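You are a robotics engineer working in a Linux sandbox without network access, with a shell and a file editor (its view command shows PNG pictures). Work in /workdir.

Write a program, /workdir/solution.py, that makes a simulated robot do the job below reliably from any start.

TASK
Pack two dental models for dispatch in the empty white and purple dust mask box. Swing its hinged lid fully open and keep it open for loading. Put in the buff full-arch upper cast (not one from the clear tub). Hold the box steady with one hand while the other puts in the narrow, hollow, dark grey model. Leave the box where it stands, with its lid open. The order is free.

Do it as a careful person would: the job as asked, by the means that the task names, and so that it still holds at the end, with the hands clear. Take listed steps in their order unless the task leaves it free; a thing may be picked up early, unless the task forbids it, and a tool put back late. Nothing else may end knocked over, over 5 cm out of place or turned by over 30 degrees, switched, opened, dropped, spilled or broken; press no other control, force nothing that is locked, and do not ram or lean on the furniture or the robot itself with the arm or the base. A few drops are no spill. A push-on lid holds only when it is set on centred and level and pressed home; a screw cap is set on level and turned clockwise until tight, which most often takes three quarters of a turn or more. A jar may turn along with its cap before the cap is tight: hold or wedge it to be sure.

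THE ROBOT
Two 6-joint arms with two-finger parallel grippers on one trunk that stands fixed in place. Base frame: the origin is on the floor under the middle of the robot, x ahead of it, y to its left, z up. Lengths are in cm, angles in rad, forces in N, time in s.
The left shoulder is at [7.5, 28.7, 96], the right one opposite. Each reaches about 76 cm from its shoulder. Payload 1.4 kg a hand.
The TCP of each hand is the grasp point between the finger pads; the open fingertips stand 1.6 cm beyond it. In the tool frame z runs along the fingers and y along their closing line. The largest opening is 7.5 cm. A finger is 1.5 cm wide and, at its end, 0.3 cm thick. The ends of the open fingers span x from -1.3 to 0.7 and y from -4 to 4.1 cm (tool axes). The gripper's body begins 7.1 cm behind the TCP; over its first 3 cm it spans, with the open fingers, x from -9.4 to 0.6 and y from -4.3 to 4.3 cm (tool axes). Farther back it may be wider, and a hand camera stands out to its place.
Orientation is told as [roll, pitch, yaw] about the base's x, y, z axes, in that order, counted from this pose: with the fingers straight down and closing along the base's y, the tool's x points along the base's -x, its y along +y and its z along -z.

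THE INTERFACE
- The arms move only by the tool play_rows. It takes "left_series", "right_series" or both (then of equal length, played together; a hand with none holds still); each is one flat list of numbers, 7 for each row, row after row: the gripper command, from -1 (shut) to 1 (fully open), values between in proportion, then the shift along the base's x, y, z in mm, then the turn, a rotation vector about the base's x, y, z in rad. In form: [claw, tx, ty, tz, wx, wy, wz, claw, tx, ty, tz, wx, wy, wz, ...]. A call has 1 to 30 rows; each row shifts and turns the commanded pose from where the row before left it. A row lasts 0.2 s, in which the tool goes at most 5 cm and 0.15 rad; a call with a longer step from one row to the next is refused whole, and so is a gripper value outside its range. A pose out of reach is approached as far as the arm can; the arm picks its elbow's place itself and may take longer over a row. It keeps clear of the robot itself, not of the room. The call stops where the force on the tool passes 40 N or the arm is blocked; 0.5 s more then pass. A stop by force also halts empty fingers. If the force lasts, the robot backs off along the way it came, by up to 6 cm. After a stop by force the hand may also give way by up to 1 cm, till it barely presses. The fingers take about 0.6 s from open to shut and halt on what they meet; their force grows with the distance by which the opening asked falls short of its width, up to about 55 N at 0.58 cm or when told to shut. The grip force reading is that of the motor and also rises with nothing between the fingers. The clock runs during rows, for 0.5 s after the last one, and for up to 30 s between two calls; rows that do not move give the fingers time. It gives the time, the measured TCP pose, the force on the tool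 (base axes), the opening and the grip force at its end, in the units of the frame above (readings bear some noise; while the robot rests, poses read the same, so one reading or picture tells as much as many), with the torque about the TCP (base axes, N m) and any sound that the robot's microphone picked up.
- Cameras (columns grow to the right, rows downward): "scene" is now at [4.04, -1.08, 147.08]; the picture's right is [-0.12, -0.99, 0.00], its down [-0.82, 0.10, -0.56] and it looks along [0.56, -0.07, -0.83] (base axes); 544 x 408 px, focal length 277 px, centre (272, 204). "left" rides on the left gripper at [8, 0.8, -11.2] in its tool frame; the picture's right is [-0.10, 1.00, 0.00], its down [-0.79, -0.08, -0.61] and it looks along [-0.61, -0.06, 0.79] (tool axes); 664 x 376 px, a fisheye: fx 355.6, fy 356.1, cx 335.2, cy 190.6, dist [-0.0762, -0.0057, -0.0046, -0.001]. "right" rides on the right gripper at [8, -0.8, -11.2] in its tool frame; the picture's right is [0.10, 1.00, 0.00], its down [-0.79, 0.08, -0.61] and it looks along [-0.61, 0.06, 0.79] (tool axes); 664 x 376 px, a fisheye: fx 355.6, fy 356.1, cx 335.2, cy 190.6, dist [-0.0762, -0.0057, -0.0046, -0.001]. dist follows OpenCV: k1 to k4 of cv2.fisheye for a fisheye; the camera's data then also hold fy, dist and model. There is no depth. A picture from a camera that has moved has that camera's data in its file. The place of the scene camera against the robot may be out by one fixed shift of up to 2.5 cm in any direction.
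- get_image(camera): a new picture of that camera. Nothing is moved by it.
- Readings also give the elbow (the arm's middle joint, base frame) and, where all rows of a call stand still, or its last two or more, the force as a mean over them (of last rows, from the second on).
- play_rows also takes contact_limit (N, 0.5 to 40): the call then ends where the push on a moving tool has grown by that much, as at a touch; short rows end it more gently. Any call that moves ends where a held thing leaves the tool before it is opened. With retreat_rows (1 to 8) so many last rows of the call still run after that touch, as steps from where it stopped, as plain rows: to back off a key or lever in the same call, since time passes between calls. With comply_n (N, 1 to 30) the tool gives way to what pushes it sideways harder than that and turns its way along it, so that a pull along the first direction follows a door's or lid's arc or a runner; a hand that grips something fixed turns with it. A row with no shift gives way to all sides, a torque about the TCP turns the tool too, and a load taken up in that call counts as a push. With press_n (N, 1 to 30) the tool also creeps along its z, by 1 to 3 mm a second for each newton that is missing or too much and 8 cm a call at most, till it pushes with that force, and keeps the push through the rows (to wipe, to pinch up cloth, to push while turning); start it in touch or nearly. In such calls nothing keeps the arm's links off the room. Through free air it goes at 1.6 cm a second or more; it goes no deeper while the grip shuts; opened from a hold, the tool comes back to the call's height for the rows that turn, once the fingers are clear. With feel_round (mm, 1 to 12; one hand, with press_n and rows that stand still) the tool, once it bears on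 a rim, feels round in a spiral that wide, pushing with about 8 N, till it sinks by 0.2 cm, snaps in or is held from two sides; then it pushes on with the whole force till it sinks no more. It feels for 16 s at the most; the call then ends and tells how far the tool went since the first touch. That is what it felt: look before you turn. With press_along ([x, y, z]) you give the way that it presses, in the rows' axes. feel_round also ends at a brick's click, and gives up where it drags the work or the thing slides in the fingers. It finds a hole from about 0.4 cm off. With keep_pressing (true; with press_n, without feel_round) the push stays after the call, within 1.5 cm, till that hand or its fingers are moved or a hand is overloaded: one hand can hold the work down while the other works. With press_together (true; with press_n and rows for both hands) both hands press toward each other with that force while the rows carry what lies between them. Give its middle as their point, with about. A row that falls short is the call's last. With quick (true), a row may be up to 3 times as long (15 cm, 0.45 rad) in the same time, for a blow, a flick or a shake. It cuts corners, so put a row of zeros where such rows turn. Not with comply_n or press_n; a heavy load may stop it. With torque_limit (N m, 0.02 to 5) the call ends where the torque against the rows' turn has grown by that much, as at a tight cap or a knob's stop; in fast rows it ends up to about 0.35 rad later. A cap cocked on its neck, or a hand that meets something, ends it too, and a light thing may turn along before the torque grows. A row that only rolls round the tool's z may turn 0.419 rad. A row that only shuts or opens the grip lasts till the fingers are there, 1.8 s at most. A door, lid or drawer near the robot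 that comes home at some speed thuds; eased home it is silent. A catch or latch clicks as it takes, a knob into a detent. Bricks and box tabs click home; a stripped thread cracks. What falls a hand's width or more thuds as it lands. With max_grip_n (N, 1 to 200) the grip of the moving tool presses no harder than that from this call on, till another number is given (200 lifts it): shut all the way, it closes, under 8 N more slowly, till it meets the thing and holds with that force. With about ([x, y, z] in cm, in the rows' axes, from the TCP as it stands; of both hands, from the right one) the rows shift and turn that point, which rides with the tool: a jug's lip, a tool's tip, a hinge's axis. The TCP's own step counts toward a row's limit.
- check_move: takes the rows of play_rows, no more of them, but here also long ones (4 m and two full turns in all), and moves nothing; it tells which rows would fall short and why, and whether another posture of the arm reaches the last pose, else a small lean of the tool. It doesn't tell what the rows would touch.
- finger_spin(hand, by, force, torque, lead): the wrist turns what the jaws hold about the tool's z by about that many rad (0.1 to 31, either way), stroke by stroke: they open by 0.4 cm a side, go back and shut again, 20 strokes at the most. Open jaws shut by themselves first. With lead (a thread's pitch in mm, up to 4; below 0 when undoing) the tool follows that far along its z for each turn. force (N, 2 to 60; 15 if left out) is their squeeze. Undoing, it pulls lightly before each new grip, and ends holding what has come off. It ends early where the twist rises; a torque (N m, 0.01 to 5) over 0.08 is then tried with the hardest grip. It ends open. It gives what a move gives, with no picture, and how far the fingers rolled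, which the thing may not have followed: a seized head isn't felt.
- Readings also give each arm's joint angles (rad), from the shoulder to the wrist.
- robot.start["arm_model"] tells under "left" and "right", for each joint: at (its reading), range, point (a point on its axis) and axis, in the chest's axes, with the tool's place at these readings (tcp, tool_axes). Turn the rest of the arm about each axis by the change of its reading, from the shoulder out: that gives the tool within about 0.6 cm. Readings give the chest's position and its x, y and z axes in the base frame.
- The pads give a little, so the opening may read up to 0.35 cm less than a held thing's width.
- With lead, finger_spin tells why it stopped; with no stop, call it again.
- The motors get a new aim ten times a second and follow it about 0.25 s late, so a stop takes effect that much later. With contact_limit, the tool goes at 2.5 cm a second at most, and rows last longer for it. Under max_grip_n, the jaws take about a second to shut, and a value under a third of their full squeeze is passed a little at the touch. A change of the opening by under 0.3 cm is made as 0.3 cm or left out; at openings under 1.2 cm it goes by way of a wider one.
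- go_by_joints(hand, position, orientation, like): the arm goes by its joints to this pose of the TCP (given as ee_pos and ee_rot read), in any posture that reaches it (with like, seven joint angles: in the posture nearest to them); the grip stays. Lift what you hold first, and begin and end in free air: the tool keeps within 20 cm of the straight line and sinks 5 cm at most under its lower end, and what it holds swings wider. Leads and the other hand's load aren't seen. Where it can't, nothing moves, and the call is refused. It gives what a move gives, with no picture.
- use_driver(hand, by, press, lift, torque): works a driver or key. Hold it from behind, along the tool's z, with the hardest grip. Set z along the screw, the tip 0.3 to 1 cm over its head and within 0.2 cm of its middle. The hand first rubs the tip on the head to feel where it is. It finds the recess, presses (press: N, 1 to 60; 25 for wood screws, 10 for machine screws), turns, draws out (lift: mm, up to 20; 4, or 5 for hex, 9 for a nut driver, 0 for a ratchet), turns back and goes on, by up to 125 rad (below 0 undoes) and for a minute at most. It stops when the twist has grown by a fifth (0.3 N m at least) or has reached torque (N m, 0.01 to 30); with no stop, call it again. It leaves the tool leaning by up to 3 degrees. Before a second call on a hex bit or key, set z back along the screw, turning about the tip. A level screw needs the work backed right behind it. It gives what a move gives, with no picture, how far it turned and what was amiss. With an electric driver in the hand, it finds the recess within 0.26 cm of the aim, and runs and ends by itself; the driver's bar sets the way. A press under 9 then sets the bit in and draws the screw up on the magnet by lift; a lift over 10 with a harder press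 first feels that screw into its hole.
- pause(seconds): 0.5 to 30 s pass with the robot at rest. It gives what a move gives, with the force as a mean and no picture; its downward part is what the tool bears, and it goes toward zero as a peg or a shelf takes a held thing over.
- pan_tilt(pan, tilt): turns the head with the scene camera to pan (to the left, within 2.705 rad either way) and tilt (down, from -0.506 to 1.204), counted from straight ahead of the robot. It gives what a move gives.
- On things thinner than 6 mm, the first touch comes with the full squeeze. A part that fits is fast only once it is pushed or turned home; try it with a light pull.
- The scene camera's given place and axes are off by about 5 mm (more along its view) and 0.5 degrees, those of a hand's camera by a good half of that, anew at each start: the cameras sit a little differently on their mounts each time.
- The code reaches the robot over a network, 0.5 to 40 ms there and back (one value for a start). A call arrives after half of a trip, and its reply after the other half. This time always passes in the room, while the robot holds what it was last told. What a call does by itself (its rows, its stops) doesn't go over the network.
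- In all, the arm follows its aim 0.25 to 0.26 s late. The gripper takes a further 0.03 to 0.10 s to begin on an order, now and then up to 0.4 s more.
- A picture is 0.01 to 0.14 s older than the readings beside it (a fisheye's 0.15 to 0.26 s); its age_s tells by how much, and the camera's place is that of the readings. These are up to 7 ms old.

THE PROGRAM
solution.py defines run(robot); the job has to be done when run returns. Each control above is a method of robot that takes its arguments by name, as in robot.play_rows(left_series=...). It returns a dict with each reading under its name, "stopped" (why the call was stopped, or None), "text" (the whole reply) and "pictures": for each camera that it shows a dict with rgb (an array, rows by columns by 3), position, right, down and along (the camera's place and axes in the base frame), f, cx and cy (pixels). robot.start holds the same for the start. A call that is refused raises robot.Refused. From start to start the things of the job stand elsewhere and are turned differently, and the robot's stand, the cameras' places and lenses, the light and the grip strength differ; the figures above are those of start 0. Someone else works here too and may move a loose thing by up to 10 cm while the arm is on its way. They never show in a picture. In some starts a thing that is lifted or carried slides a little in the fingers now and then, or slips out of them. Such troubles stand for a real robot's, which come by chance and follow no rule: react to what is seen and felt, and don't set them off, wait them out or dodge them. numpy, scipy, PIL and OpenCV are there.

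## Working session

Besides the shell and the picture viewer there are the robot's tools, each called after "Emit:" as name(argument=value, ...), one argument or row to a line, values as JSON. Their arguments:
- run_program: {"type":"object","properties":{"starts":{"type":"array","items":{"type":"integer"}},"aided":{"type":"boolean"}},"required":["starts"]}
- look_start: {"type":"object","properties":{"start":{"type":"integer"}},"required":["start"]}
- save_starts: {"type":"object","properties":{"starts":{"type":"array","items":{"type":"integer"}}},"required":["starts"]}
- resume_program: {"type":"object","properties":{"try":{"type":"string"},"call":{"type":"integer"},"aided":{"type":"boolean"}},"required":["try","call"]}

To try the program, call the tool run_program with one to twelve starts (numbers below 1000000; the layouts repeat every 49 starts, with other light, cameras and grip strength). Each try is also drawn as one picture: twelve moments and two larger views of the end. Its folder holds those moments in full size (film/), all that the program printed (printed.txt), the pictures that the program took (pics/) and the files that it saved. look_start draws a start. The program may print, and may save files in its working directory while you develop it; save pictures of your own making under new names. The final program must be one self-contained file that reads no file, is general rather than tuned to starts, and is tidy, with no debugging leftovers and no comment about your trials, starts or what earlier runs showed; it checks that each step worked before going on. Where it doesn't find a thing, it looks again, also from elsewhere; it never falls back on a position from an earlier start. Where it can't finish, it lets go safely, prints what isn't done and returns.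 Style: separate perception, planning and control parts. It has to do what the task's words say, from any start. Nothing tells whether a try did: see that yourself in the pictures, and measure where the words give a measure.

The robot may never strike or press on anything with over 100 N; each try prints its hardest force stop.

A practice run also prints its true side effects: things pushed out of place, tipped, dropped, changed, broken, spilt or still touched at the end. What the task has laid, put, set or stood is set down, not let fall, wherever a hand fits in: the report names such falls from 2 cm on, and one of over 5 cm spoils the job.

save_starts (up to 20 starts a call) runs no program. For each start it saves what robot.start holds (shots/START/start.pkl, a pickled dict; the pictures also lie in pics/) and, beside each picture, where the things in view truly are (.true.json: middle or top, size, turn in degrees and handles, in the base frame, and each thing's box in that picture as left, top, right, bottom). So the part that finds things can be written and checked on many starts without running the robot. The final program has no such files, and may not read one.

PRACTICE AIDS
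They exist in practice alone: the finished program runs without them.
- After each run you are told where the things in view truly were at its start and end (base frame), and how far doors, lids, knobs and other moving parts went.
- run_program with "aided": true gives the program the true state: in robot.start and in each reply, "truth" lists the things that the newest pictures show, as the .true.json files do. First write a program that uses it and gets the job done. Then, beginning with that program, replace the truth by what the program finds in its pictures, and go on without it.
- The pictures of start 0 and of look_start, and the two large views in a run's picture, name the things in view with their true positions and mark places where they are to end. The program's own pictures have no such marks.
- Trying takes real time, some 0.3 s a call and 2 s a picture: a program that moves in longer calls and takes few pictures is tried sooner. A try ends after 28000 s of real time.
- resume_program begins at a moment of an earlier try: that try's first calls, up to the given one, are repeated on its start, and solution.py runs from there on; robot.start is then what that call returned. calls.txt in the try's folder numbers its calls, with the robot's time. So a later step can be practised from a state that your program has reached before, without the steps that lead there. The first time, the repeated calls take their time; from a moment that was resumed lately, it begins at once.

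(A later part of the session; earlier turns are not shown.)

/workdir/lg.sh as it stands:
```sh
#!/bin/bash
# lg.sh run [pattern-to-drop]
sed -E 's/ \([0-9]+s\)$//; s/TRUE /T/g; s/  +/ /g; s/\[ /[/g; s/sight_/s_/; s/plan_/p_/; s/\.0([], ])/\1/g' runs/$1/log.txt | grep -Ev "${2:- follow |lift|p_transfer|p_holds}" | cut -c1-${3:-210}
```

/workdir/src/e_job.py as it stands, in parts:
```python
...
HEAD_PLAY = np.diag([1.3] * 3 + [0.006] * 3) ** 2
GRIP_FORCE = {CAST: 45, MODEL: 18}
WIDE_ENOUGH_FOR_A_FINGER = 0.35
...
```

```bash
cd /workdir && cat t_in.py; cat t_snap.py; cat build.py; ls dev
```

```text
from lib import *
import re,os
from multiprocessing import Pool
NAMES={CAST:'buff upper cast',MODEL:'hollow printed model'}
def one(a):
    run,n=a
    f=glob.glob(f'runs/{run}/snap{int(n):02d}_*.pkl')[0];S,v,tb,off=loadsnap(f);box=Box(*S['box'])
    t=Top(v,off,box,box.middle[:2]-18,box.middle[:2]+18,.12,True);out=f"{run} #{n} free {t.free.sum()*.0144:.0f} |";ims=[]
    for sh in (CAST,MODEL):
        T=S['truth'][NAMES[sh]];loc=carried(inverse(tb.pose),np.array([T['centre']]))[0];isin=abs(loc[0])<9.2 and abs(loc[1])<4.6
        fs=t.finds(sh,True);out+=f" {sh.name[:4]} {'IN ' if isin else 'out'} "
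        lk=cv2.cvtColor(np.uint8(t.likeness(sh)*200+40*t.free),cv2.COLOR_GRAY2BGR)
        if fs:
            g=fs[0];e=carried(inverse(box.pose),g.pose[0][None])[0]-loc
            out+=f"f{g.fit:.2f} s{g.in_sight:.2f} e{e[:2].round(1)} y{np.degrees(wrapped(np.arctan2(g.pose[1][1,0],g.pose[1][0,0])-np.radians(T['yaw']))):.0f} u{g.pose[1][2,2]:.1f}|"
            cs,_=cv2.findContours(t.silhouette(sh,g.pose,0,t.free.shape),cv2.RETR_LIST,cv2.CHAIN_APPROX_NONE);cv2.drawContours(lk,cs,-1,(0,255,0),1)
        else: out+='-|'
        ims.append(lk)
    raw=np.uint8(np.clip(1.3*v.sample(v.rgb,v.pixels(t.places,v.camera(off))),0,255))[...,::-1].copy();raw[~t.free]//=3
    cv2.putText(raw,f"{run[1:]}#{n}",(3,20),0,.7,(0,255,255),2)
    return out,np.hstack([cv2.resize(x,(150,150),interpolation=cv2.INTER_AREA) for x in [raw]+ims])
if __name__=='__main__':
    A=[]
    for f in sorted(glob.glob('runs/*/log.txt')):
        for n in re.findall(r'sight_in_box #(\d+)',open(f).read()):
            if not('018_start2/' in f and int(n)>50): A.append((f.split('/')[1],n))
    if sys.argv[1:]: A=[a for a in A if any(a[0].startswith(x) for x in sys.argv[1:])]
    R=Pool(2).map(one,A)
    for o,_ in R: print(o)
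    ims=[i for _,i in R]
    while len(ims)%3: ims.append(0*ims[0])
    cv2.imwrite('v/a.png',np.vstack([np.hstack(ims[i:i+3]) for i in range(0,len(ims),3)]))
from lib import *
# usage: t_snap.py out run nums...
out,run=sys.argv[1:3];ims=[]
for n in sys.argv[3:]:
    f=glob.glob(f'runs/{run}/snap{int(n):02d}_*.pkl')[0]
    S,v,tb,off=loadsnap(f)
    im=np.clip(v.rgb[...,::-1]*1.2,0,255).astype(np.uint8)
    if S['box']: drawbox(v,Sighting(Box(*S['box']),off,0,0,0),im)
    for sh in (CAST,MODEL):
        if sh.name in S['things']:
            for ring in v.pixels(carried(S['things'][sh.name],sh.corners),v.camera(off))[[0,-1]]: cv2.polylines(im,[np.int32(ring.clip(-999,1999))],True,(0,0,255),1)
    cv2.putText(im,f"{n} {S['name']}",(5,20),0,.6,(0,255,255),2);ims.append(cv2.copyMakeBorder(im,0,408-im.shape[0],0,664-im.shape[1],0))
while len(ims)%2: ims.append(0*ims[0])
cv2.imwrite(out,np.vstack([np.hstack(ims[i:i+2]) for i in range(0,len(ims),2)]))
import sys,glob
s=''.join(open(f).read() for f in sorted(glob.glob('/workdir/src/[a-e]*.py')))
for f in sys.argv[1:]: s+=open(f'/workdir/dev/{f}.py').read()
open('/workdir/solution.py','w').write(s);compile(s,'s','exec');print(len(s.split('\n')),'lines')
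base.py
hooks.py
split.py
verb.py
x1.py
x2.py
x3.py
x4.py
x5.py
x6.py
x_joint.py
x_self.py
```

```bash
cd /workdir && export OMP_NUM_THREADS=1 OPENBLAS_NUM_THREADS=1 && python t_snap.py v/b.png 024_start58 28 33 && timeout 550 python t_in.py 024 019 | cut -c1-150
```

```text
019_start10 #21 free 159 | buff IN  f0.39 s0.23 e[-0.1 -0.9] y129 u1.0| dark out -|
019_start10 #22 free 103 | buff IN  f0.61 s0.14 e[-1.2 -1.2] y134 u1.0| dark out -|
019_start10 #30 free 160 | buff IN  -| dark IN  -|
019_start10 #31 free 0 | buff IN  -| dark IN  -|
019_start10 #33 free 0 | buff IN  -| dark IN  -|
019_start10 #34 free 23 | buff IN  -| dark IN  -|
019_start11 #20 free 105 | buff IN  -| dark out -|
019_start11 #21 free 102 | buff IN  -| dark out -|
019_start11 #25 free 0 | buff IN  -| dark out -|
019_start11 #26 free 0 | buff IN  -| dark out -|
019_start11 #62 free 102 | buff IN  -| dark IN  -|
019_start11 #63 free 0 | buff IN  -| dark IN  -|
019_start11 #65 free 0 | buff IN  -| dark IN  -|
019_start11 #66 free 0 | buff IN  -| dark IN  -|
019_start17 #27 free 14 | buff out -| dark out -|
019_start17 #28 free 230 | buff IN  f0.48 s0.95 e[ 9.6 -2.2] y-102 u-0.5| dark out -|
019_start17 #42 free 9 | buff out -| dark out -|
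019_start17 #43 free 255 | buff out -| dark out -|
019_start19 #28 free 0 | buff IN  -| dark out -|
019_start19 #29 free 0 | buff IN  -| dark out -|
019_start19 #31 free 98 | buff IN  -| dark out f0.67 s0.30 e[-32.   -6.2] y-155 u-1.0|
019_start19 #32 free 0 | buff IN  -| dark out -|
019_start19 #63 free 292 | buff IN  f0.69 s0.64 e[-1.3  0.2] y-13 u1.0| dark IN  f0.79 s0.47 e[-2.   1.2] y-9 u0.3|
019_start19 #64 free 207 | buff IN  f0.94 s1.00 e[0.3 0.2] y-1 u1.0| dark IN  f0.79 s0.86 e[0.5 0.2] y-8 u0.3|
019_start2 #28 free 362 | buff IN  -| dark out -|
019_start2 #29 free 255 | buff IN  f0.82 s0.30 e[-0.  -0.8] y5 u1.0| dark out -|
019_start2 #40 free 318 | buff IN  f0.83 s0.72 e[0.8 1.3] y-16 u1.0| dark IN  f0.74 s0.23 e[2.6 2. ] y-24 u0.3|
019_start2 #41 free 228 | buff IN  f0.83 s0.98 e[ 1.2 -0.3] y-4 u1.0| dark IN  f0.66 s0.88 e[ 2.5 -0. ] y-44 u0.3|
019_start24 #19 free 271 | buff IN  f0.40 s0.13 e[-2.4  1.7] y68 u-0.6| dark out -|
019_start24 #20 free 1 | buff IN  -| dark out -|
019_start24 #24 free 0 | buff IN  -| dark out -|
019_start24 #25 free 247 | buff IN  f0.76 s0.65 e[ 0.2 -0.3] y4 u1.0| dark out -|
019_start24 #44 free 0 | buff IN  -| dark IN  -|
019_start24 #45 free 0 | buff IN  -| dark IN  -|
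019_start24 #47 free 0 | buff IN  -| dark IN  -|
019_start24 #48 free 233 | buff IN  f0.86 s0.58 e[ 0.  -0.2] y4 u1.0| dark IN  f0.82 s0.63 e[ 0.1 -0.3] y172 u1.0|
024_start17 #19 free 350 | buff IN  f0.33 s0.18 e[0.8 1.1] y120 u1.0| dark out -|
024_start17 #20 free 239 | buff IN  f0.84 s1.00 e[ 0.1 -0.6] y6 u1.0| dark out -|
024_start17 #36 free 0 | buff IN  -| dark IN  -|
024_start17 #37 free 166 | buff IN  f0.87 s1.00 e[-0.1 -0.6] y3 u1.0| dark IN  f0.83 s0.93 e[-0.5 -0.2] y-3 u1.0|
024_start50 #19 free 387 | buff IN  f0.63 s0.67 e[0.3 1. ] y11 u1.0| dark out -|
024_start50 #20 free 204 | buff IN  f0.85 s1.00 e[0.5 0.2] y4 u1.0| dark out -|
024_start50 #28 free 190 | buff IN  f0.92 s1.00 e[0.7 0.3] y5 u1.0| dark out -|
024_start50 #29 free 227 | buff IN  f0.93 s0.99 e[0.5 0.5] y4 u1.0| dark out -|
024_start50 #30 free 205 | buff IN  f0.88 s1.00 e[-0.3 -0.1] y2 u1.0| dark out -|
024_start50 #31 free 177 | buff IN  f0.90 s0.99 e[0.2 0. ] y4 u1.0| dark out -|
024_start52 #15 free 394 | buff IN  f0.64 s0.37 e[-0.3 -0.7] y-69 u-0.5| dark out -|
024_start52 #16 free 233 | buff IN  f0.85 s0.96 e[-0.5  0.4] y3 u1.0| dark out -|
024_start52 #26 free 48 | buff IN  -| dark IN  f0.79 s0.14 e[-5.  17.2] y128 u1.0|
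024_start52 #27 free 227 | buff IN  f0.82 s0.91 e[-0.2  0.4] y4 u1.0| dark IN  f0.67 s1.00 e[-3.4  0.9] y45 u1.0|
024_start53 #26 free 389 | buff IN  f0.74 s0.34 e[-0.2  0.9] y-4 u1.0| dark out -|
024_start53 #27 free 264 | buff IN  f0.76 s0.93 e[-0.2  0.4] y-4 u1.0| dark out -|
024_start53 #35 free 236 | buff IN  f0.90 s0.89 e[-0.1  0.6] y1 u1.0| dark out -|
024_start53 #36 free 228 | buff IN  f0.86 s0.92 e[-0.7  0.5] y1 u1.0| dark out -|
024_start53 #37 free 255 | buff IN  f0.90 s1.00 e[-0.3  0.3] y2 u1.0| dark out -|
024_start53 #38 free 241 | buff IN  f0.94 s1.00 e[-0.2  0.7] y2 u1.0| dark out -|
024_start54 #16 free 355 | buff IN  f0.48 s0.27 e[ 0.2 -1.4] y55 u-0.5| dark out -|
024_start54 #17 free 228 | buff IN  f0.94 s1.00 e[ 0.8 -0.3] y-0 u1.0| dark out -|
024_start54 #25 free 160 | buff IN  f0.90 s0.91 e[ 0.4 -0.6] y1 u1.0| dark out -|
024_start54 #26 free 197 | buff IN  f0.91 s0.98 e[0.3 0.1] y-3 u1.0| dark out -|
024_start54 #27 free 204 | buff IN  f0.96 s0.99 e[ 0.6 -0.3] y3 u1.0| dark out -|
024_start54 #28 free 265 | buff IN  f0.94 s1.00 e[ 0.7 -0.5] y0 u1.0| dark out -|
024_start55 #32 free 147 | buff IN  -| dark out -|
024_start55 #33 free 201 | buff IN  f0.89 s1.00 e[0.1 0.3] y1 u1.0| dark out -|
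024_start55 #43 free 223 | buff IN  f0.92 s1.00 e[-0.8 -0.1] y3 u1.0| dark out -|
024_start55 #44 free 163 | buff IN  f0.93 s0.95 e[-0.4  0.2] y6 u1.0| dark out -|
024_start55 #45 free 160 | buff IN  f0.90 s1.00 e[0.2 0.2] y3 u1.0| dark out -|
024_start55 #46 free 190 | buff IN  f0.88 s0.82 e[-0.  -0.2] y1 u1.0| dark out -|
024_start56 #15 free 329 | buff IN  f0.53 s0.26 e[-1.  -1.3] y127 u-0.3| dark out -|
024_start56 #16 free 191 | buff IN  f0.88 s1.00 e[0.1 0.1] y-2 u1.0| dark out -|
024_start56 #28 free 174 | buff IN  f0.87 s0.70 e[ 0.1 -0.7] y-1 u1.0| dark out -|
024_start56 #29 free 168 | buff IN  f0.93 s1.00 e[0.5 0.3] y6 u1.0| dark out -|
024_start56 #30 free 239 | buff IN  f0.90 s0.94 e[-0.3 -0.1] y-2 u1.0| dark out -|
024_start56 #31 free 182 | buff IN  f0.89 s0.99 e[ 0. -0.] y-0 u1.0| dark out -|
024_start58 #16 free 356 | buff IN  f0.86 s0.53 e[-0.3  0.6] y5 u1.0| dark out -|
024_start58 #17 free 236 | buff IN  f0.94 s0.95 e[ 0.2 -0.2] y-4 u1.0| dark out -|
024_start58 #27 free 184 | buff IN  f0.92 s0.90 e[0.3 0.1] y-4 u1.0| dark out -|
024_start58 #28 free 224 | buff IN  f0.93 s1.00 e[ 0.1 -0.1] y-3 u1.0| dark out -|
024_start58 #30 free 221 | buff IN  f0.92 s1.00 e[ 0.1 -0.2] y-4 u1.0| dark out -|
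024_start58 #31 free 264 | buff IN  f0.93 s0.99 e[0.4 0.2] y-5 u1.0| dark out -|
024_start58 #32 free 140 | buff IN  f0.88 s0.59 e[-0.   0.3] y6 u1.0| dark out -|
024_start58 #33 free 155 | buff IN  f0.92 s0.97 e[0.2 0.2] y-4 u1.0| dark out f0.47 s0.42 e[-457.2 -517.5] y-50 u1.0|
024_start59 #25 free 113 | buff IN  f0.39 s0.31 e[-0.2 -1.9] y130 u1.0| dark out -|
024_start59 #26 free 168 | buff IN  f0.90 s0.92 e[0.  0.4] y9 u1.0| dark out -|
024_start59 #34 free 198 | buff IN  f0.93 s1.00 e[-0.7  0.4] y7 u1.0| dark out -|
024_start59 #35 free 184 | buff IN  f0.92 s0.91 e[0.1 0.2] y4 u1.0| dark out -|
024_start59 #36 free 173 | buff IN  f0.94 s1.00 e[-0.1 -0.1] y-2 u1.0| dark out -|
024_start59 #37 free 217 | buff IN  f0.94 s1.00 e[0.4 0. ] y-1 u1.0| dark out -|
024_start59 #44 free 199 | buff IN  f0.91 s1.00 e[-0.4  0.3] y8 u1.0| dark out -|
024_start59 #45 free 144 | buff IN  f0.91 s0.91 e[0.5 0.7] y6 u1.0| dark out -|
024_start59 #46 free 114 | buff IN  f0.93 s0.91 e[-0.1 -0.1] y-1 u1.0| dark out -|
024_start59 #47 free 215 | buff IN  f0.92 s0.92 e[0.3 0.1] y1 u1.0| dark out -|
024_start60 #21 free 0 | buff IN  -| dark out -|
024_start60 #22 free 151 | buff IN  f0.93 s0.94 e[ 0.5 -0. ] y-3 u1.0| dark out -|
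024_start60 #30 free 174 | buff IN  f0.93 s0.94 e[ 0.4 -0.7] y0 u1.0| dark out -|
024_start60 #31 free 167 | buff IN  f0.88 s0.88 e[-0.1  0.1] y-1 u1.0| dark out -|
024_start60 #32 free 197 | buff IN  f0.89 s0.87 e[ 0.1 -0.4] y3 u1.0| dark out -|
024_start60 #33 free 220 | buff IN  f0.91 s1.00 e[ 0.8 -0.5] y9 u1.0| dark out -|
```

View /workdir/v/b.png

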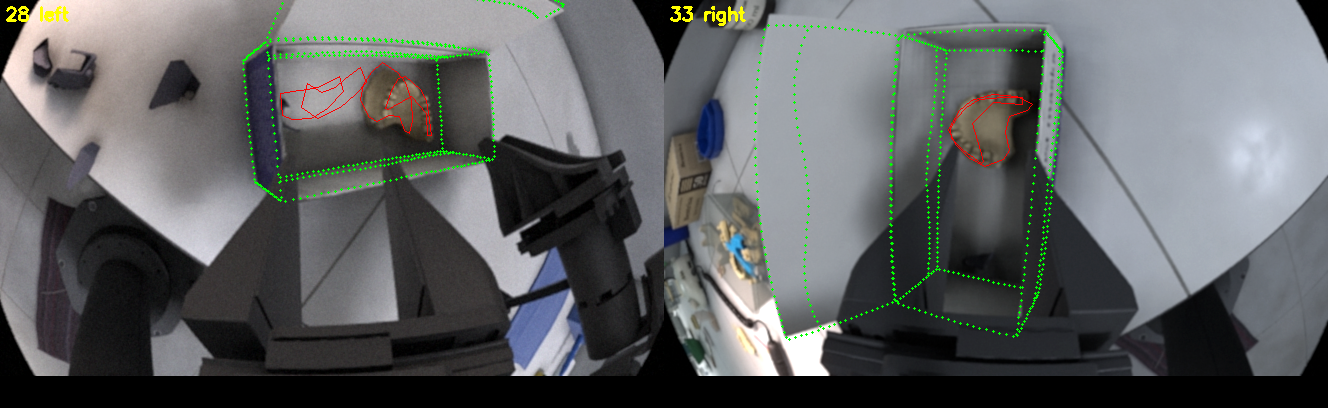

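```bash
cd /workdir && sed -i 's/GRIP_FORCE = {CAST: 45, MODEL: 18}/GRIP_FORCE = {CAST: 38, MODEL: 19}/' src/e_job.py && grep -n "GRIP_FORCE =" src/e_job.py && python build.py hooks
```

```text
10:GRIP_FORCE = {CAST: 38, MODEL: 19}
2333 lines
```

Emit:
run_program(
  starts=[61,62,63,64,65,67,69,70,72,74,75,76],
  aided=true,
)

```text
start 61: the program ran to its end; ended at 1314 s after 324 calls; force stops 0; side effects: none; picture: runs/025_start61/film.png
truly, at the start (base frame, cm): dust mask box lid middle [62.9, -4.1, 80.9], turned to -0.0 degrees (shut 0.0, open 110.0); buff upper cast middle [44.8, -15.9, 75.4], turned -65.0 degrees; dust mask box middle [62.9, -4.1, 77.4], turned 33.0 degrees; hollow printed model middle [42.4, 9.5, 75.4], turned -120.0 degrees; small base former middle [54.2, 23.7, 75.6], turned -90.0 degrees
truly, at the end (base frame, cm): dust mask box lid middle [59.5, 0.9, 85.1], turned to 110.0 degrees (shut 0.0, open 110.0); buff upper cast middle [59.8, -5.1, 75.8], turned -119.0 degrees; dust mask box middle [63.1, -4.2, 77.4], turned 35.0 degrees; hollow printed model middle [42.8, 8.5, 75.4], turned -117.0 degrees; handpiece middle [48.4, 49.8, 75.3], turned 53.0 degrees; collet ring middle [48.8, 49.4, 75.3], turned to 0.0 degrees (shut 0.0, open 60.0)
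truly, parts that move: dust mask box lid turns from 0 (shut) to 110 (open) degrees: -0 at the start, -0 to 110 on the way, 110 at the end; collet ring turns from 0 (shut) to 60 (open) degrees: 0 at the start, 0 to 0 on the way, 0 at the end
Setback: no clear way for the left arm
Setback: no clear way for the left arm
Setback: no clear way for the left arm
Setback: no clear way for the left arm
Setback: no clear way for the left arm
Setback: no clear way for the left arm
Setback: no clear way for the left arm
Setback: no clear way for the left arm
Setback: no clear way for the left arm
Setback: no clear way for the left arm
Setback: no clear way for the left arm
Setback: no clear way for the left arm
Not done: put in the dark model

start 62: the program ran to its end; ended at 503 s after 135 calls; force stops 0; side effects: print hollow is still touched; picture: runs/025_start62/film.png
truly, at the start (base frame, cm): dust mask box lid middle [58.5, -2.1, 80.9], turned to -0.0 degrees (shut 0.0, open 110.0); buff upper cast middle [41.7, -28.2, 75.4], turned -17.0 degrees; dust mask box middle [58.5, -2.1, 77.4], turned -146.0 degrees; hollow printed model middle [39.9, 15.5, 75.4], turned 44.0 degrees; small base former middle [49.2, 28.8, 75.6], turned -90.0 degrees
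truly, at the end (base frame, cm): dust mask box lid middle [62.0, -7.7, 85.1], turned to 110.0 degrees (shut 0.0, open 110.0); buff upper cast middle [57.7, -2.7, 75.8], turned -156.0 degrees; dust mask box middle [58.8, -2.4, 77.4], turned -149.0 degrees; hollow printed model middle [18.0, 49.1, 105.9], turned 127.0 degrees; handpiece middle [43.4, 54.8, 75.3], turned 53.0 degrees; collet ring middle [43.8, 54.4, 75.3], turned to 0.0 degrees (shut 0.0, open 60.0); microfibre cloth middle [50.2, -52.2, 74.3], its own corners [[37.8, -41.5, 74.3], [39.2, -63.8, 74.4], [61.9, -62.5, 74.3], [60.4, -40.2, 74.4]], 100% lying open
truly, parts that move: dust mask box lid turns from 0 (shut) to 110 (open) degrees: -0 at the start, -0 to 110 on the way, 110 at the end; collet ring turns from 0 (shut) to 60 (open) degrees: 0 at the start, 0 to 0 on the way, 0 at the end
Setback: the cameras do not agree on the box

start 63: the program ran to its end; ended at 967 s after 283 calls; force stops 0; side effects: mask box top was pushed out of place; picture: runs/025_start63/film.png
truly, at the start (base frame, cm): dust mask box lid middle [65.9, 0.5, 80.9], turned to -0.0 degrees (shut 0.0, open 110.0); buff upper cast middle [52.3, -28.6, 75.4], turned -40.0 degrees; dust mask box middle [65.9, 0.5, 77.4], turned -50.0 degrees; hollow printed model middle [56.1, 16.6, 75.4], turned 138.0 degrees
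truly, at the end (base frame, cm): dust mask box lid middle [78.9, 2.1, 85.1], turned to 110.0 degrees (shut 0.0, open 110.0); buff upper cast middle [76.1, -5.1, 75.8], turned 17.0 degrees; dust mask box middle [73.1, -0.1, 77.4], turned -69.0 degrees; hollow printed model middle [72.3, 2.9, 75.8], turned -98.0 degrees; fine bur middle [47.0, 61.5, 75.0], turned 54.0 degrees
truly, parts that move: dust mask box lid turns from 0 (shut) to 110 (open) degrees: -0 at the start, -0 to 110 on the way, 110 at the end; collet ring turns from 0 (shut) to 60 (open) degrees: 0 at the start, 0 to 0 on the way, 0 at the end

start 64: the program ran to its end; ended at 392 s after 118 calls; force stops 0; side effects: none; picture: runs/025_start64/film.png
truly, at the start (base frame, cm): dust mask box lid middle [57.8, 8.6, 80.9], turned to -0.0 degrees (shut 0.0, open 110.0); buff upper cast middle [42.4, -7.8, 75.4], turned -130.0 degrees; dust mask box middle [57.8, 8.6, 77.4], turned 116.0 degrees; hollow printed model middle [42.5, 13.9, 75.4], turned 88.0 degrees; small base former middle [49.2, 33.8, 75.6], turned -90.0 degrees; white cast scrap middle [54.2, 40.6, 76.7], turned -66.0 degrees; yellow cast scrap middle [59.5, 37.4, 77.8], turned -130.0 degrees; yellow cast scrap middle [57.8, 39.5, 77.4], turned -121.0 degrees; yellow upper cast middle [58.5, 38.3, 75.7], turned 33.0 degrees
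truly, at the end (base frame, cm): dust mask box lid middle [51.0, 5.6, 85.1], turned to 110.0 degrees (shut 0.0, open 110.0); buff upper cast middle [57.9, 3.5, 75.8], turned -48.0 degrees; dust mask box middle [56.3, 9.0, 77.4], turned 123.0 degrees; hollow printed model middle [56.0, 10.2, 75.8], turned 28.0 degrees; handpiece middle [43.4, 59.8, 75.3], turned 53.0 degrees; collet ring middle [43.8, 59.4, 75.3], turned to 0.0 degrees (shut 0.0, open 60.0); microfibre cloth middle [50.2, -47.2, 74.3], its own corners [[37.8, -36.5, 74.3], [39.2, -58.8, 74.4], [61.9, -57.5, 74.3], [60.4, -35.2, 74.4]], 100% lying open; small base former middle [49.2, 33.8, 75.6], turned -90.0 degrees; sponge middle [38.0, -75.0, 75.6]; white cast scrap middle [54.2, 40.6, 76.7], turned -66.0 degrees
truly, parts that move: dust mask box lid turns from 0 (shut) to 110 (open) degrees: -0 at the start, -0 to 110 on the way, 110 at the end; collet ring turns from 0 (shut) to 60 (open) degrees: 0 at the start, 0 to 0 on the way, 0 at the end

start 65: the program ran to its end; ended at 449 s after 127 calls; force stops 0; side effects: none; picture: runs/025_start65/film.png
truly, at the start (base frame, cm): dust mask box lid middle [59.0, 3.6, 80.9], turned to -0.0 degrees (shut 0.0, open 110.0); buff upper cast middle [57.4, -11.9, 75.4], turned -9.0 degrees; dust mask box middle [59.0, 3.6, 77.4], turned -59.0 degrees; hollow printed model middle [43.0, 14.6, 75.4], turned -43.0 degrees; small base former middle [54.2, 33.7, 75.6], turned -90.0 degrees
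truly, at the end (base frame, cm): dust mask box lid middle [64.6, 7.0, 85.1], turned to 109.9 degrees (shut 0.0, open 110.0); buff upper cast middle [62.3, -0.8, 75.8], turned -83.0 degrees; dust mask box middle [59.3, 3.6, 77.4], turned -58.0 degrees; hollow printed model middle [56.6, 7.2, 75.8], turned -134.0 degrees; handpiece middle [48.4, 59.8, 75.3], turned 53.0 degrees; collet ring middle [48.8, 59.4, 75.3], turned to 0.0 degrees (shut 0.0, open 60.0)
truly, parts that move: dust mask box lid turns from 0 (shut) to 110 (open) degrees: -0 at the start, -0 to 110 on the way, 109.9 at the end; collet ring turns from 0 (shut) to 60 (open) degrees: 0 at the start, 0 to 0 on the way, 0 at the end
Setback: the buff cast has been moved

start 67: the program ran to its end; ended at 477 s after 130 calls; force stops 0; side effects: none; picture: runs/025_start67/film.png
truly, at the start (base frame, cm): dust mask box lid middle [58.1, 12.4, 80.9], turned to -0.0 degrees (shut 0.0, open 110.0); buff upper cast middle [45.0, -25.7, 75.4], turned -14.0 degrees; dust mask box middle [58.1, 12.4, 77.4], turned -65.0 degrees; hollow printed model middle [34.8, 13.9, 75.4], turned -11.0 degrees; small base former middle [49.2, 33.8, 75.6], turned -90.0 degrees; white cast scrap middle [54.2, 40.6, 76.7], turned -66.0 degrees; yellow cast scrap middle [59.5, 37.4, 77.8], turned -130.0 degrees; yellow cast scrap middle [57.8, 39.5, 77.4], turned -121.0 degrees; yellow upper cast middle [58.5, 38.3, 75.7], turned 33.0 degrees; blue impression tray middle [60.1, 42.1, 78.2], turned 139.0 degrees
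truly, at the end (base frame, cm): dust mask box lid middle [64.4, 15.3, 85.1], turned to 110.0 degrees (shut 0.0, open 110.0); buff upper cast middle [59.2, 8.8, 75.8], turned 73.0 degrees; dust mask box middle [58.6, 12.7, 77.4], turned -66.0 degrees; hollow printed model middle [58.5, 15.9, 75.8], turned 27.0 degrees; handpiece middle [43.4, 59.8, 75.3], turned 53.0 degrees; collet ring middle [43.8, 59.4, 75.3], turned to 0.0 degrees (shut 0.0, open 60.0); microfibre cloth middle [50.2, -47.2, 74.3], its own corners [[37.8, -36.5, 74.3], [39.2, -58.8, 74.4], [61.9, -57.5, 74.3], [60.4, -35.2, 74.4]], 100% lying open; sponge middle [38.0, -75.0, 75.6]; small base former middle [49.2, 33.8, 75.6], turned -90.0 degrees; white cast scrap middle [54.2, 40.6, 76.7], turned -66.0 degrees
truly, parts that move: dust mask box lid turns from 0 (shut) to 110 (open) degrees: -0 at the start, -0 to 110 on the way, 110 at the end; collet ring turns from 0 (shut) to 60 (open) degrees: 0 at the start, 0 to 0 on the way, 0 at the end
Setback: the dark model has been moved

start 69: the program ran to its end; ended at 548 s after 155 calls; force stops 0; side effects: none; picture: runs/025_start69/film.png
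truly, at the start (base frame, cm): dust mask box lid middle [49.8, -5.8, 80.9], turned to -0.0 degrees (shut 0.0, open 110.0); buff upper cast middle [40.6, -28.6, 75.4], turned -92.0 degrees; dust mask box middle [49.8, -5.8, 77.4], turned -50.0 degrees; hollow printed model middle [45.2, 13.7, 75.4], turned -77.0 degrees; small base former middle [54.2, 28.7, 75.6], turned -90.0 degrees
truly, at the end (base frame, cm): dust mask box lid middle [55.7, -1.3, 85.1], turned to 110.0 degrees (shut 0.0, open 110.0); buff upper cast middle [53.1, -8.2, 75.8], turned -64.0 degrees; dust mask box middle [51.0, -5.4, 77.4], turned -49.0 degrees; hollow printed model middle [48.7, -2.8, 75.8], turned -152.0 degrees; handpiece middle [48.4, 54.8, 75.3], turned 53.0 degrees; collet ring middle [48.8, 54.4, 75.3], turned to 0.0 degrees (shut 0.0, open 60.0)
truly, parts that move: dust mask box lid turns from 0 (shut) to 110 (open) degrees: -0 at the start, -0 to 110 on the way, 110 at the end; collet ring turns from 0 (shut) to 60 (open) degrees: 0 at the start, 0 to 0 on the way, 0 at the end
Setback: the box is not where it was
Setback: the box is not where it was

start 70: the program ran to its end; ended at 526 s after 161 calls; force stops 0; side effects: none; picture: runs/025_start70/film.png
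truly, at the start (base frame, cm): dust mask box lid middle [48.1, -3.7, 80.9], turned to -0.0 degrees (shut 0.0, open 110.0); buff upper cast middle [47.5, -18.3, 75.4], turned -94.0 degrees; dust mask box middle [48.1, -3.7, 77.4], turned -155.0 degrees; hollow printed model middle [38.1, 14.3, 75.4], turned -43.0 degrees; small base former middle [54.2, 28.7, 75.6], turned -90.0 degrees
truly, at the end (base frame, cm): dust mask box lid middle [51.6, -7.9, 85.1], turned to 110.0 degrees (shut 0.0, open 110.0); buff upper cast middle [45.8, -4.7, 75.8], turned -164.0 degrees; dust mask box middle [48.6, -2.4, 77.4], turned -152.0 degrees; hollow printed model middle [51.4, -1.6, 75.8], turned -119.0 degrees; handpiece middle [48.4, 54.8, 75.3], turned 53.0 degrees; collet ring middle [48.8, 54.4, 75.3], turned to 0.0 degrees (shut 0.0, open 60.0)
truly, parts that move: dust mask box lid turns from 0 (shut) to 110 (open) degrees: -0 at the start, -0 to 110 on the way, 110 at the end; collet ring turns from 0 (shut) to 60 (open) degrees: 0 at the start, 0 to 0 on the way, 0 at the end
Setback: the box is not where it was

start 72: the program ran to its end; ended at 463 s after 131 calls; force stops 0; side effects: none; picture: runs/025_start72/film.png
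truly, at the start (base frame, cm): dust mask box lid middle [55.8, -4.3, 80.9], turned to -0.0 degrees (shut 0.0, open 110.0); buff upper cast middle [38.2, -17.7, 75.4], turned -78.0 degrees; dust mask box middle [55.8, -4.3, 77.4], turned -118.0 degrees; hollow printed model middle [41.7, 11.1, 75.4], turned -62.0 degrees; small base former middle [54.2, 23.8, 75.6], turned -90.0 degrees
truly, at the end (base frame, cm): dust mask box lid middle [61.3, -7.2, 85.1], turned to 110.0 degrees (shut 0.0, open 110.0); buff upper cast middle [53.9, -7.0, 75.8], turned -134.0 degrees; dust mask box middle [55.8, -4.2, 77.4], turned -119.0 degrees; hollow printed model middle [57.4, -2.2, 75.8], turned -115.0 degrees; handpiece middle [48.4, 49.8, 75.3], turned 53.0 degrees; collet ring middle [48.8, 49.4, 75.3], turned to 0.0 degrees (shut 0.0, open 60.0)
truly, parts that move: dust mask box lid turns from 0 (shut) to 110 (open) degrees: -0 at the start, -0 to 110 on the way, 110 at the end; collet ring turns from 0 (shut) to 60 (open) degrees: 0 at the start, 0 to 0 on the way, 0 at the end
Setback: the dark model has been moved

start 74: the program ran to its end; ended at 496 s after 135 calls; force stops 0; side effects: none; picture: runs/025_start74/film.png
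truly, at the start (base frame, cm): dust mask box lid middle [51.7, 6.4, 80.9], turned to -0.0 degrees (shut 0.0, open 110.0); buff upper cast middle [37.1, -26.0, 75.4], turned -142.0 degrees; dust mask box middle [51.7, 6.4, 77.4], turned -59.0 degrees; hollow printed model middle [35.1, 15.1, 75.4], turned 127.0 degrees; small base former middle [49.2, 33.8, 75.6], turned -90.0 degrees; white cast scrap middle [54.2, 40.6, 76.7], turned -66.0 degrees; yellow cast scrap middle [59.5, 37.4, 77.8], turned -130.0 degrees; yellow cast scrap middle [57.8, 39.5, 77.4], turned -121.0 degrees
truly, at the end (base frame, cm): dust mask box lid middle [57.3, 9.7, 85.1], turned to 110.0 degrees (shut 0.0, open 110.0); buff upper cast middle [54.1, 3.8, 75.8], turned -88.0 degrees; dust mask box middle [51.9, 6.4, 77.4], turned -58.0 degrees; hollow printed model middle [50.7, 10.8, 75.8], turned 43.0 degrees; handpiece middle [43.4, 59.8, 75.3], turned 53.0 degrees; collet ring middle [43.8, 59.4, 75.3], turned to 0.0 degrees (shut 0.0, open 60.0); microfibre cloth middle [50.2, -47.2, 74.3], its own corners [[37.8, -36.5, 74.3], [39.2, -58.8, 74.4], [61.9, -57.5, 74.3], [60.4, -35.2, 74.4]], 100% lying open; sponge middle [38.0, -75.0, 75.6]; small base former middle [49.2, 33.8, 75.6], turned -90.0 degrees; white cast scrap middle [54.2, 40.6, 76.7], turned -66.0 degrees
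truly, parts that move: dust mask box lid turns from 0 (shut) to 110 (open) degrees: -0 at the start, -0 to 110 on the way, 110 at the end; collet ring turns from 0 (shut) to 60 (open) degrees: 0 at the start, 0 to 0 on the way, 0 at the end
Setback: the box is not where it was
Setback: the dark model is not to be seen where it was

start 75: the program ran to its end; ended at 411 s after 122 calls; force stops 0; side effects: none; picture: runs/025_start75/film.png
truly, at the start (base frame, cm): dust mask box lid middle [57.8, -4.4, 80.9], turned to -0.0 degrees (shut 0.0, open 110.0); buff upper cast middle [60.4, -26.5, 75.4], turned -49.0 degrees; dust mask box middle [57.8, -4.4, 77.4], turned -176.0 degrees; hollow printed model middle [49.8, 10.4, 75.4], turned -130.0 degrees
truly, at the end (base frame, cm): dust mask box lid middle [58.1, -10.7, 85.1], turned to 109.8 degrees (shut 0.0, open 110.0); buff upper cast middle [54.9, -5.1, 75.8], turned 168.0 degrees; dust mask box middle [57.7, -4.4, 77.4], turned -176.0 degrees; hollow printed model middle [63.1, -4.9, 75.8], turned -136.0 degrees; fine bur middle [47.0, 56.5, 75.0], turned 54.0 degrees
truly, parts that move: dust mask box lid turns from 0 (shut) to 110 (open) degrees: -0 at the start, -0 to 110 on the way, 109.8 at the end

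start 76: the program ran to its end; ended at 375 s after 117 calls; force stops 0; side effects: none; picture: runs/025_start76/film.png
truly, at the start (base frame, cm): dust mask box lid middle [59.8, 3.7, 80.9], turned to -0.0 degrees (shut 0.0, open 110.0); buff upper cast middle [34.1, -7.7, 75.4], turned -129.0 degrees; dust mask box middle [59.8, 3.7, 77.4], turned -131.0 degrees; hollow printed model middle [41.2, 5.5, 75.4], turned 76.0 degrees; small base former middle [49.2, 28.8, 75.6], turned -90.0 degrees; white cast scrap middle [54.2, 35.6, 76.7], turned -66.0 degrees; yellow cast scrap middle [57.7, 34.6, 77.4], turned -121.0 degrees; yellow cast scrap middle [59.5, 32.4, 77.8], turned -130.0 degrees; yellow upper cast middle [58.5, 33.3, 75.7], turned 33.0 degrees; blue impression tray middle [60.1, 37.2, 78.2], turned 139.0 degrees; yellow cast scrap middle [57.2, 39.4, 77.2], turned -146.0 degrees; yellow cast scrap middle [59.1, 39.5, 78.4], turned -157.0 degrees
truly, at the end (base frame, cm): dust mask box lid middle [65.2, -1.1, 85.1], turned to 110.0 degrees (shut 0.0, open 110.0); buff upper cast middle [63.5, 5.7, 75.8], turned -157.0 degrees; dust mask box middle [60.9, 3.4, 77.4], turned -137.0 degrees; hollow printed model middle [58.8, 0.3, 75.8], turned 129.0 degrees; handpiece middle [43.4, 54.8, 75.3], turned 53.0 degrees; collet ring middle [43.8, 54.4, 75.3], turned to 0.0 degrees (shut 0.0, open 60.0); microfibre cloth middle [50.2, -52.2, 74.3], its own corners [[37.8, -41.4, 74.3], [39.3, -63.8, 74.4], [61.9, -62.5, 74.3], [60.4, -40.1, 74.4]], 100% lying open
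truly, parts that move: dust mask box lid turns from 0 (shut) to 110 (open) degrees: -0 at the start, -0 to 110 on the way, 110 at the end; collet ring turns from 0 (shut) to 60 (open) degrees: 0 at the start, 0 to 0 on the way, 0 at the end
```

```bash
cd /workdir && ./lg.sh 025_start62 " follow |lift|p_holds|shots" 220 | tail -28; cat runs/025_start62/printed.txt
```

```text
[62] s_closely #15 r True [42.2 -28. 75.2] -14 up1 T[41.7, -28.2, 75.4] -17 t0
[67] descend r [0.1 0.1 0.2] [-0.1 0. 0.1] [-0. 0.1 -0. ] [-0.1 -0.1 0. ] [0. 0. -0.1]
[70] set_gap r gap 5.62 F 35.4
[75] s_box #18 r box 58.7 -1.6 -147 lid 110 T[58.7, -2.4] -149 t0 lid 110 [-0. 2.5 -3.6 2.6 0.9 -0.9] d[0.31 0.23 0.3 ] <123 0.71 l110>
[81] descend r [-0.2 -0.2 -0.7] [0. 0.1 0.3] [0. -0.1 0.2] [-0.1 0.2 0.1] [0.1 0. 0.1] [-0.2 -0.1 -0.1]
[84] s_in_box #19 r False T[57.6, -2.7, 75.8] -156 t0 T[58.7, -2.4] -149 t0 lid 110 <121 0.70 l110>
[86] s_in_box #20 r True [58.1 -1.5 75.3] -152 up1 T[57.6, -2.7, 75.8] -156 t0 T[58.7, -2.4] -149 t0 lid 110 <165 0.84 l110>
[88] survey #21 box 58.7 -1.6 -147 lid 110 T[58.7, -2.4] -149 t0 lid 110 <198 0.72 l58> <199 0.69 l110> d[39.7 15.7 75.3] 51 up1 b[58.1 -1.5 75.3] -152 up1 | T[57.6, -2.7, 75.8] -156 t0 T[39.9, 15.5, 75.4] 44 t0
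[88] p_transfer l dark model 0.99 fall 1.7 at [-5.1 0.2 3.1] 161 up0.7
[88] p_transfer l dark model 2.07 fall 2.3 at [-5.4 0.1 3.7] 165 up0.6
[88] p_transfer l dark model 1.93 fall 2.4 at [-4.2 0.8 3.8] 165 up0.4
[88] p_transfer r dark model 2.49 fall 3 at [4.6 0.4 4.4] -122 up1.0
[88] p_roles dark model l 2.1 pinch 0.1
[91] s_thing #22 l True [39.9 16.1 75.3] 43 up1 T[39.9, 15.5, 75.4] 44 t0
[91] p_transfer l dark model 1.88 fall 2.4 at [-4.7 0.8 3.8] 163 up0.4
[94] s_closely #23 l True [39.7 15.7 75.3] 43 up1 T[39.9, 15.5, 75.4] 44 t0
[99] descend l [-0. 0.1 0. ] [0.1 -0. 0.1] [-0.1 -0. -0. ] [-0. 0.1 0.1] [-0. 0. 0.2]
[102] set_gap l gap 2.93 F 15.4
[107] s_box #26 r box 58.7 -1.6 -147 lid 110 T[58.7, -2.4] -149 t0 lid 110 [0.4 2.6 -3.8 3. 1.5 0.4] d[-0.04 0.14 0.14] <182 0.74 l110>
[111] descend r [0. 0.1 -0. ] [-0.1 -0.1 -0.1] [-0.1 -0.1 -0. ] [0. -0.1 0.3]
[113] set_gap r gap 0.27 F 9.0
[115] steady T[58.8, -2.4] -149 t0 lid 110.0
[118] s_box #29 l box 58.6 -1.9 -147 lid 110 T[58.8, -2.4] -149 t0 lid 110 [0.2 -2.9 5.5 -5.4 0.4 5.4] d[0.06 0.21 -0.44] <93 0.63 l110>
[124] descend l [-0.2 0.2 -0.4] [0.1 -0.1 0.2] [-0.1 -0.1 0. ] [-0.2 0.2 -0.3] [-0.1 0.1 -0.3] [0.2 -0. 0.3]
[127] s_in_box #30 l True [63. 0. 75.4] 17 up0.4 T[61.6, 2.2, 85.8] 17 t62 T[58.8, -2.4] -149 t0 lid 110 <71 0.55 l110>
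[131] s_in_box #31 l True [63. 0. 75.4] 17 up0.4 T[59, 4.2, 86.9] 144 t32 T[58.8, -2.4] -149 t0 lid 110 <90 0.62 l110>
[135] survey #32 box 58.7 -1.6 -147 lid 110 T[58.8, -2.4] -149 t0 lid 110 <196 0.73 l58> <197 0.69 l110> b[58.1 -1.6 75.3] -152 up1 d[63.1 0.3 75.4] 16 up0.4 | T[57.7, -2.7, 75.8] -156 t0 T[18, 49.1, 105.9] 127 t22
[135] END 502.7
Setback: the cameras do not agree on the box
```

View /workdir/runs/025_start62/film.png

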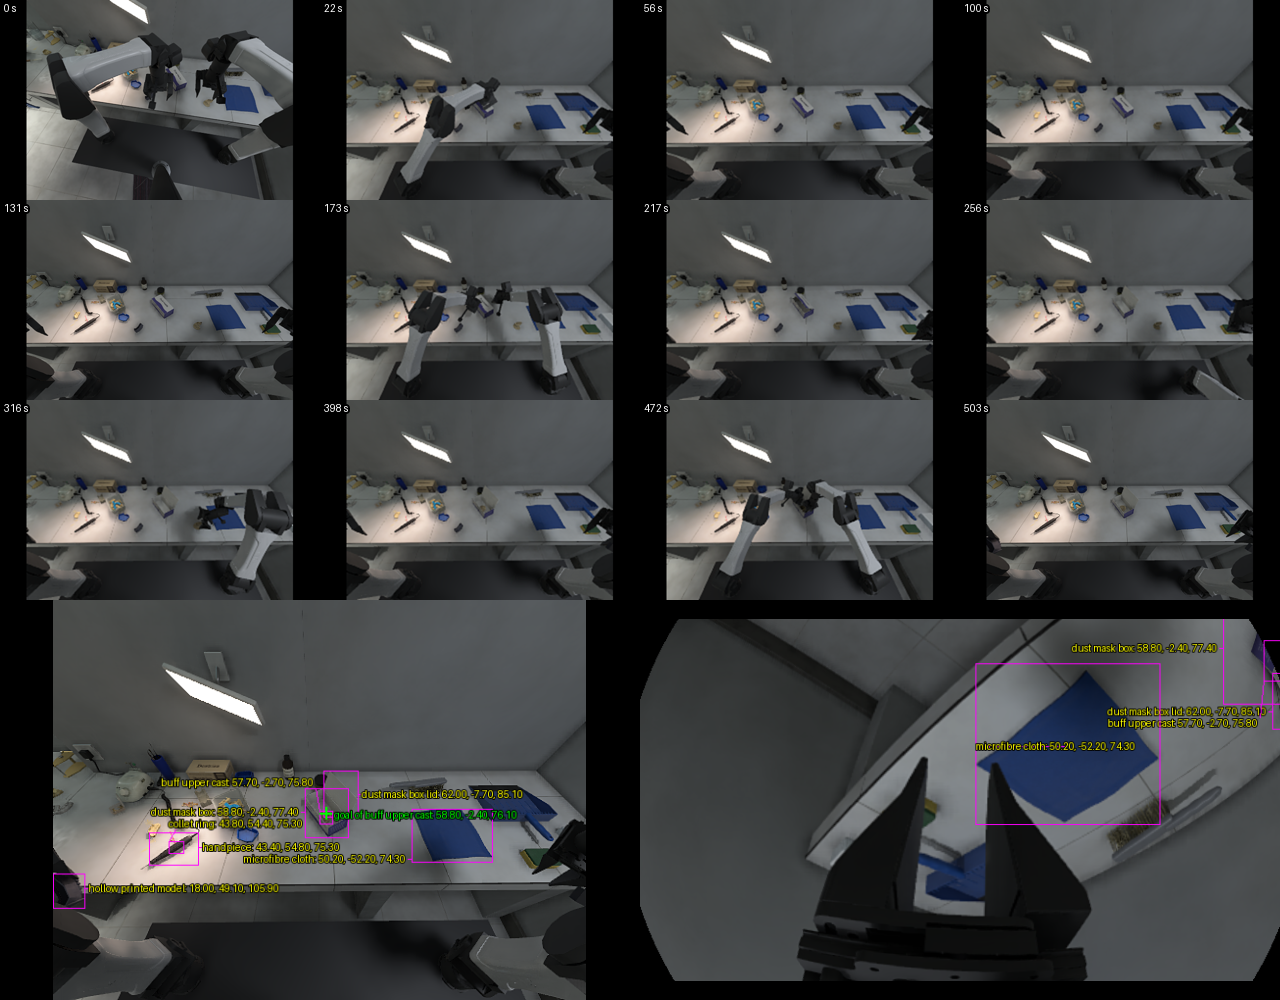

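```bash
cd /workdir && export OMP_NUM_THREADS=1 OPENBLAS_NUM_THREADS=1 && python t_snap.py v/b.png 025_start62 25 29 30 31 && sed -n '118,131p' runs/025_start62/calls.txt | cut -c1-260; grep -n "class Shape" -A75 src/a_geom.py | cut -c1-170
```

```text
118 464.4 s get_image
119 466.3 s play_rows
120 467.9 s play_rows
121 469.2 s play_rows
122 470.6 s play_rows
123 471.7 s play_rows
124 472.8 s play_rows
125 473.7 s play_rows
126 476.2 s play_rows
127 476.3 s get_image
128 478.4 s play_rows
129 480.1 s play_rows
130 486.2 s play_rows
131 486.2 s get_image
276:class Shape:
277-    """A dental model as outlines stacked on one another, with the pairs of places where it can be gripped.
278-
279-    Its frame lies in its middle, with z up as it usually stands.
280-    """
281-    MIDDLE = 1.3
282-
283-    def __init__(self, name, levels, outlines, grips, gap):
284-        self.name, self.gap = name, gap
285-        outlines = np.array(outlines, float)
286-        heights = np.broadcast_to(np.array(levels)[:, None, None], outlines.shape[:2] + (1,))
287-        self.corners = np.concatenate([outlines, heights - self.MIDDLE], -1)
288-        halves = (self.corners + np.roll(self.corners, 1, axis=1)) / 2
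289-        self.skin = np.concatenate([self.corners, halves]).reshape(-1, 3)
290-        self.grips = np.array(grips, float) - [0, 0, self.MIDDLE]
291-        self.field = self._field()
292-        self.rests = self._rests()
293-
294-    def _field(self, step=0.2, reach=7.0):
295-        count = int(2 * reach / step) + 1
296-        solid = np.zeros((count,) * 3, np.uint8)
297-        levels = self.corners[:, 0, 2]
298-        for layer, z in zip(solid, np.linspace(-reach, reach, count)):
299-            if levels[0] - step / 2 <= z <= levels[-1] + step / 2:
300-                ring = np.apply_along_axis(lambda values: np.interp(z, levels, values), 0, self.corners[..., :2])
301-                cv2.fillPoly(layer, [np.round((ring + reach) / step).astype(np.int32)], 1)
302-        return Field(solid.T > 0, [-reach] * 3, step)
303-
304-    def _rests(self):
305-        """The ways it can lie on a level top, as poses over that top; the usual one comes first."""
306-        faces = ConvexHull(self.skin).equations
307-        downs = []
308-        for face in faces[np.argsort(-faces[:, 3])]:
309-            if (-face[3] * faces[:, :3] @ face[:3] + faces[:, 3]).max() < 0.03:
310-                if all(face[:3] @ down < 0.9 for down in downs + [-UP]):
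311-                    downs.append(face[:3])
312-        turns = [Rotation.align_vectors([-UP], [down])[0].as_matrix() for down in [-UP] + downs]
313-        return [(-UP * (self.skin @ turn[2]).min(), turn) for turn in turns]
314-
315-
316-CAST = Shape("buff cast", (0, 1.5, 2.7), [
317-    [(-1.0, 2.9), (0.7, 2.4), (1.7, 1.6), (2.6, 0.1), (3.0, -1.8), (2.75, -3.0), (2.2, -2.8),
318-     (1.4, -1.6), (0.2, -1.7), (-1.0, -2.4), (-1.8, -2.1), (-2.8, -0.8), (-2.6, 0.6), (-2.0, 1.8)],
319-    [(-0.6, 2.2), (0.7, 2.1), (1.7, 1.55), (2.5, 0.2), (3.1, -1.4), (3.0, -2.85), (2.2, -2.9),
320-     (1.5, -1.7), (0.1, -1.4), (-1.1, -2.0), (-2.0, -1.9), (-2.6, -1.3), (-2.3, 0.2), (-1.6, 1.6)],
321-    [(-0.4, 1.5), (0.4, 1.2), (1.4, 0.7), (2.15, 0.0), (2.7, -1.6), (3.1, -2.9), (2.65, -3.0),
322-     (2.2, -1.1), (0.4, 0.0), (-1.2, -1.1), (-1.8, -1.5), (-2.0, -1.4), (-1.6, 0.1), (-1.0, 1.2)]],
323-    grips=[[(-2.7, -0.9, 1.3), (2.5, 0.3, 1.3)], [(-2.3, -1.55, 1.3), (2.1, 1.0, 1.3)],
324-           [(-1.8, -2.1, 1.3), (1.6, 1.65, 1.3)], [(0.0, 0.6, 0.0), (0.0, 0.6, 2.7)]], gap=FULL_GAP)
325-
326-MODEL = Shape("dark model", (0, 1.2, 2.85), [
327-    [(-0.55, 3.35), (1.05, 3.25), (0.9, 1.4), (0.85, 0.6), (0.9, -0.45),
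328-     (1.4, -3.2), (0.1, -3.5), (-1.0, -1.3), (-1.4, 0.6), (-1.1, 2.5)],
329-    [(-1.0, 3.7), (1.35, 3.6), (1.1, 1.9), (1.0, 0.9), (1.2, -0.4),
330-     (1.8, -3.1), (0.0, -3.3), (-1.2, -1.2), (-1.5, 0.6), (-1.3, 2.6)],
331-    [(0.1, 4.0), (1.6, 3.2), (0.8, 2.05), (0.95, 0.6), (1.4, -0.6),
332-     (2.1, -2.6), (0.8, -3.1), (0.1, -1.7), (-0.6, 0.3), (-0.9, 2.7)]],
333-    grips=[[(-1.45, 0.4, 1.35), (1.05, 0.7, 1.35)], [(-1.3, 2.5, 1.35), (1.15, 2.45, 1.35)],
334-           [(-0.7, -2.05, 1.35), (1.5, -1.4, 1.35)], [(0.0, 0.5, 0.0), (0.0, 0.5, 2.85)]], gap=5.0)
335-
336-
337-@dataclass(frozen=True)
338-class Box:
339-    """The box on the bench. Its frame: x along it, y from the lid's free edge to the hinge, z up."""
340-    x: float
341-    y: float
342-    yaw: float
343-    lid: float = 0.0
344-
345-    @property
346-    def pose(self):
347-        return np.array([self.x, self.y, BENCH_Z]), about(2, self.yaw)
348-
349-    @property
350-    def middle(self):
351-        return np.array([self.x, self.y, BENCH_Z + RIM / 2])
```

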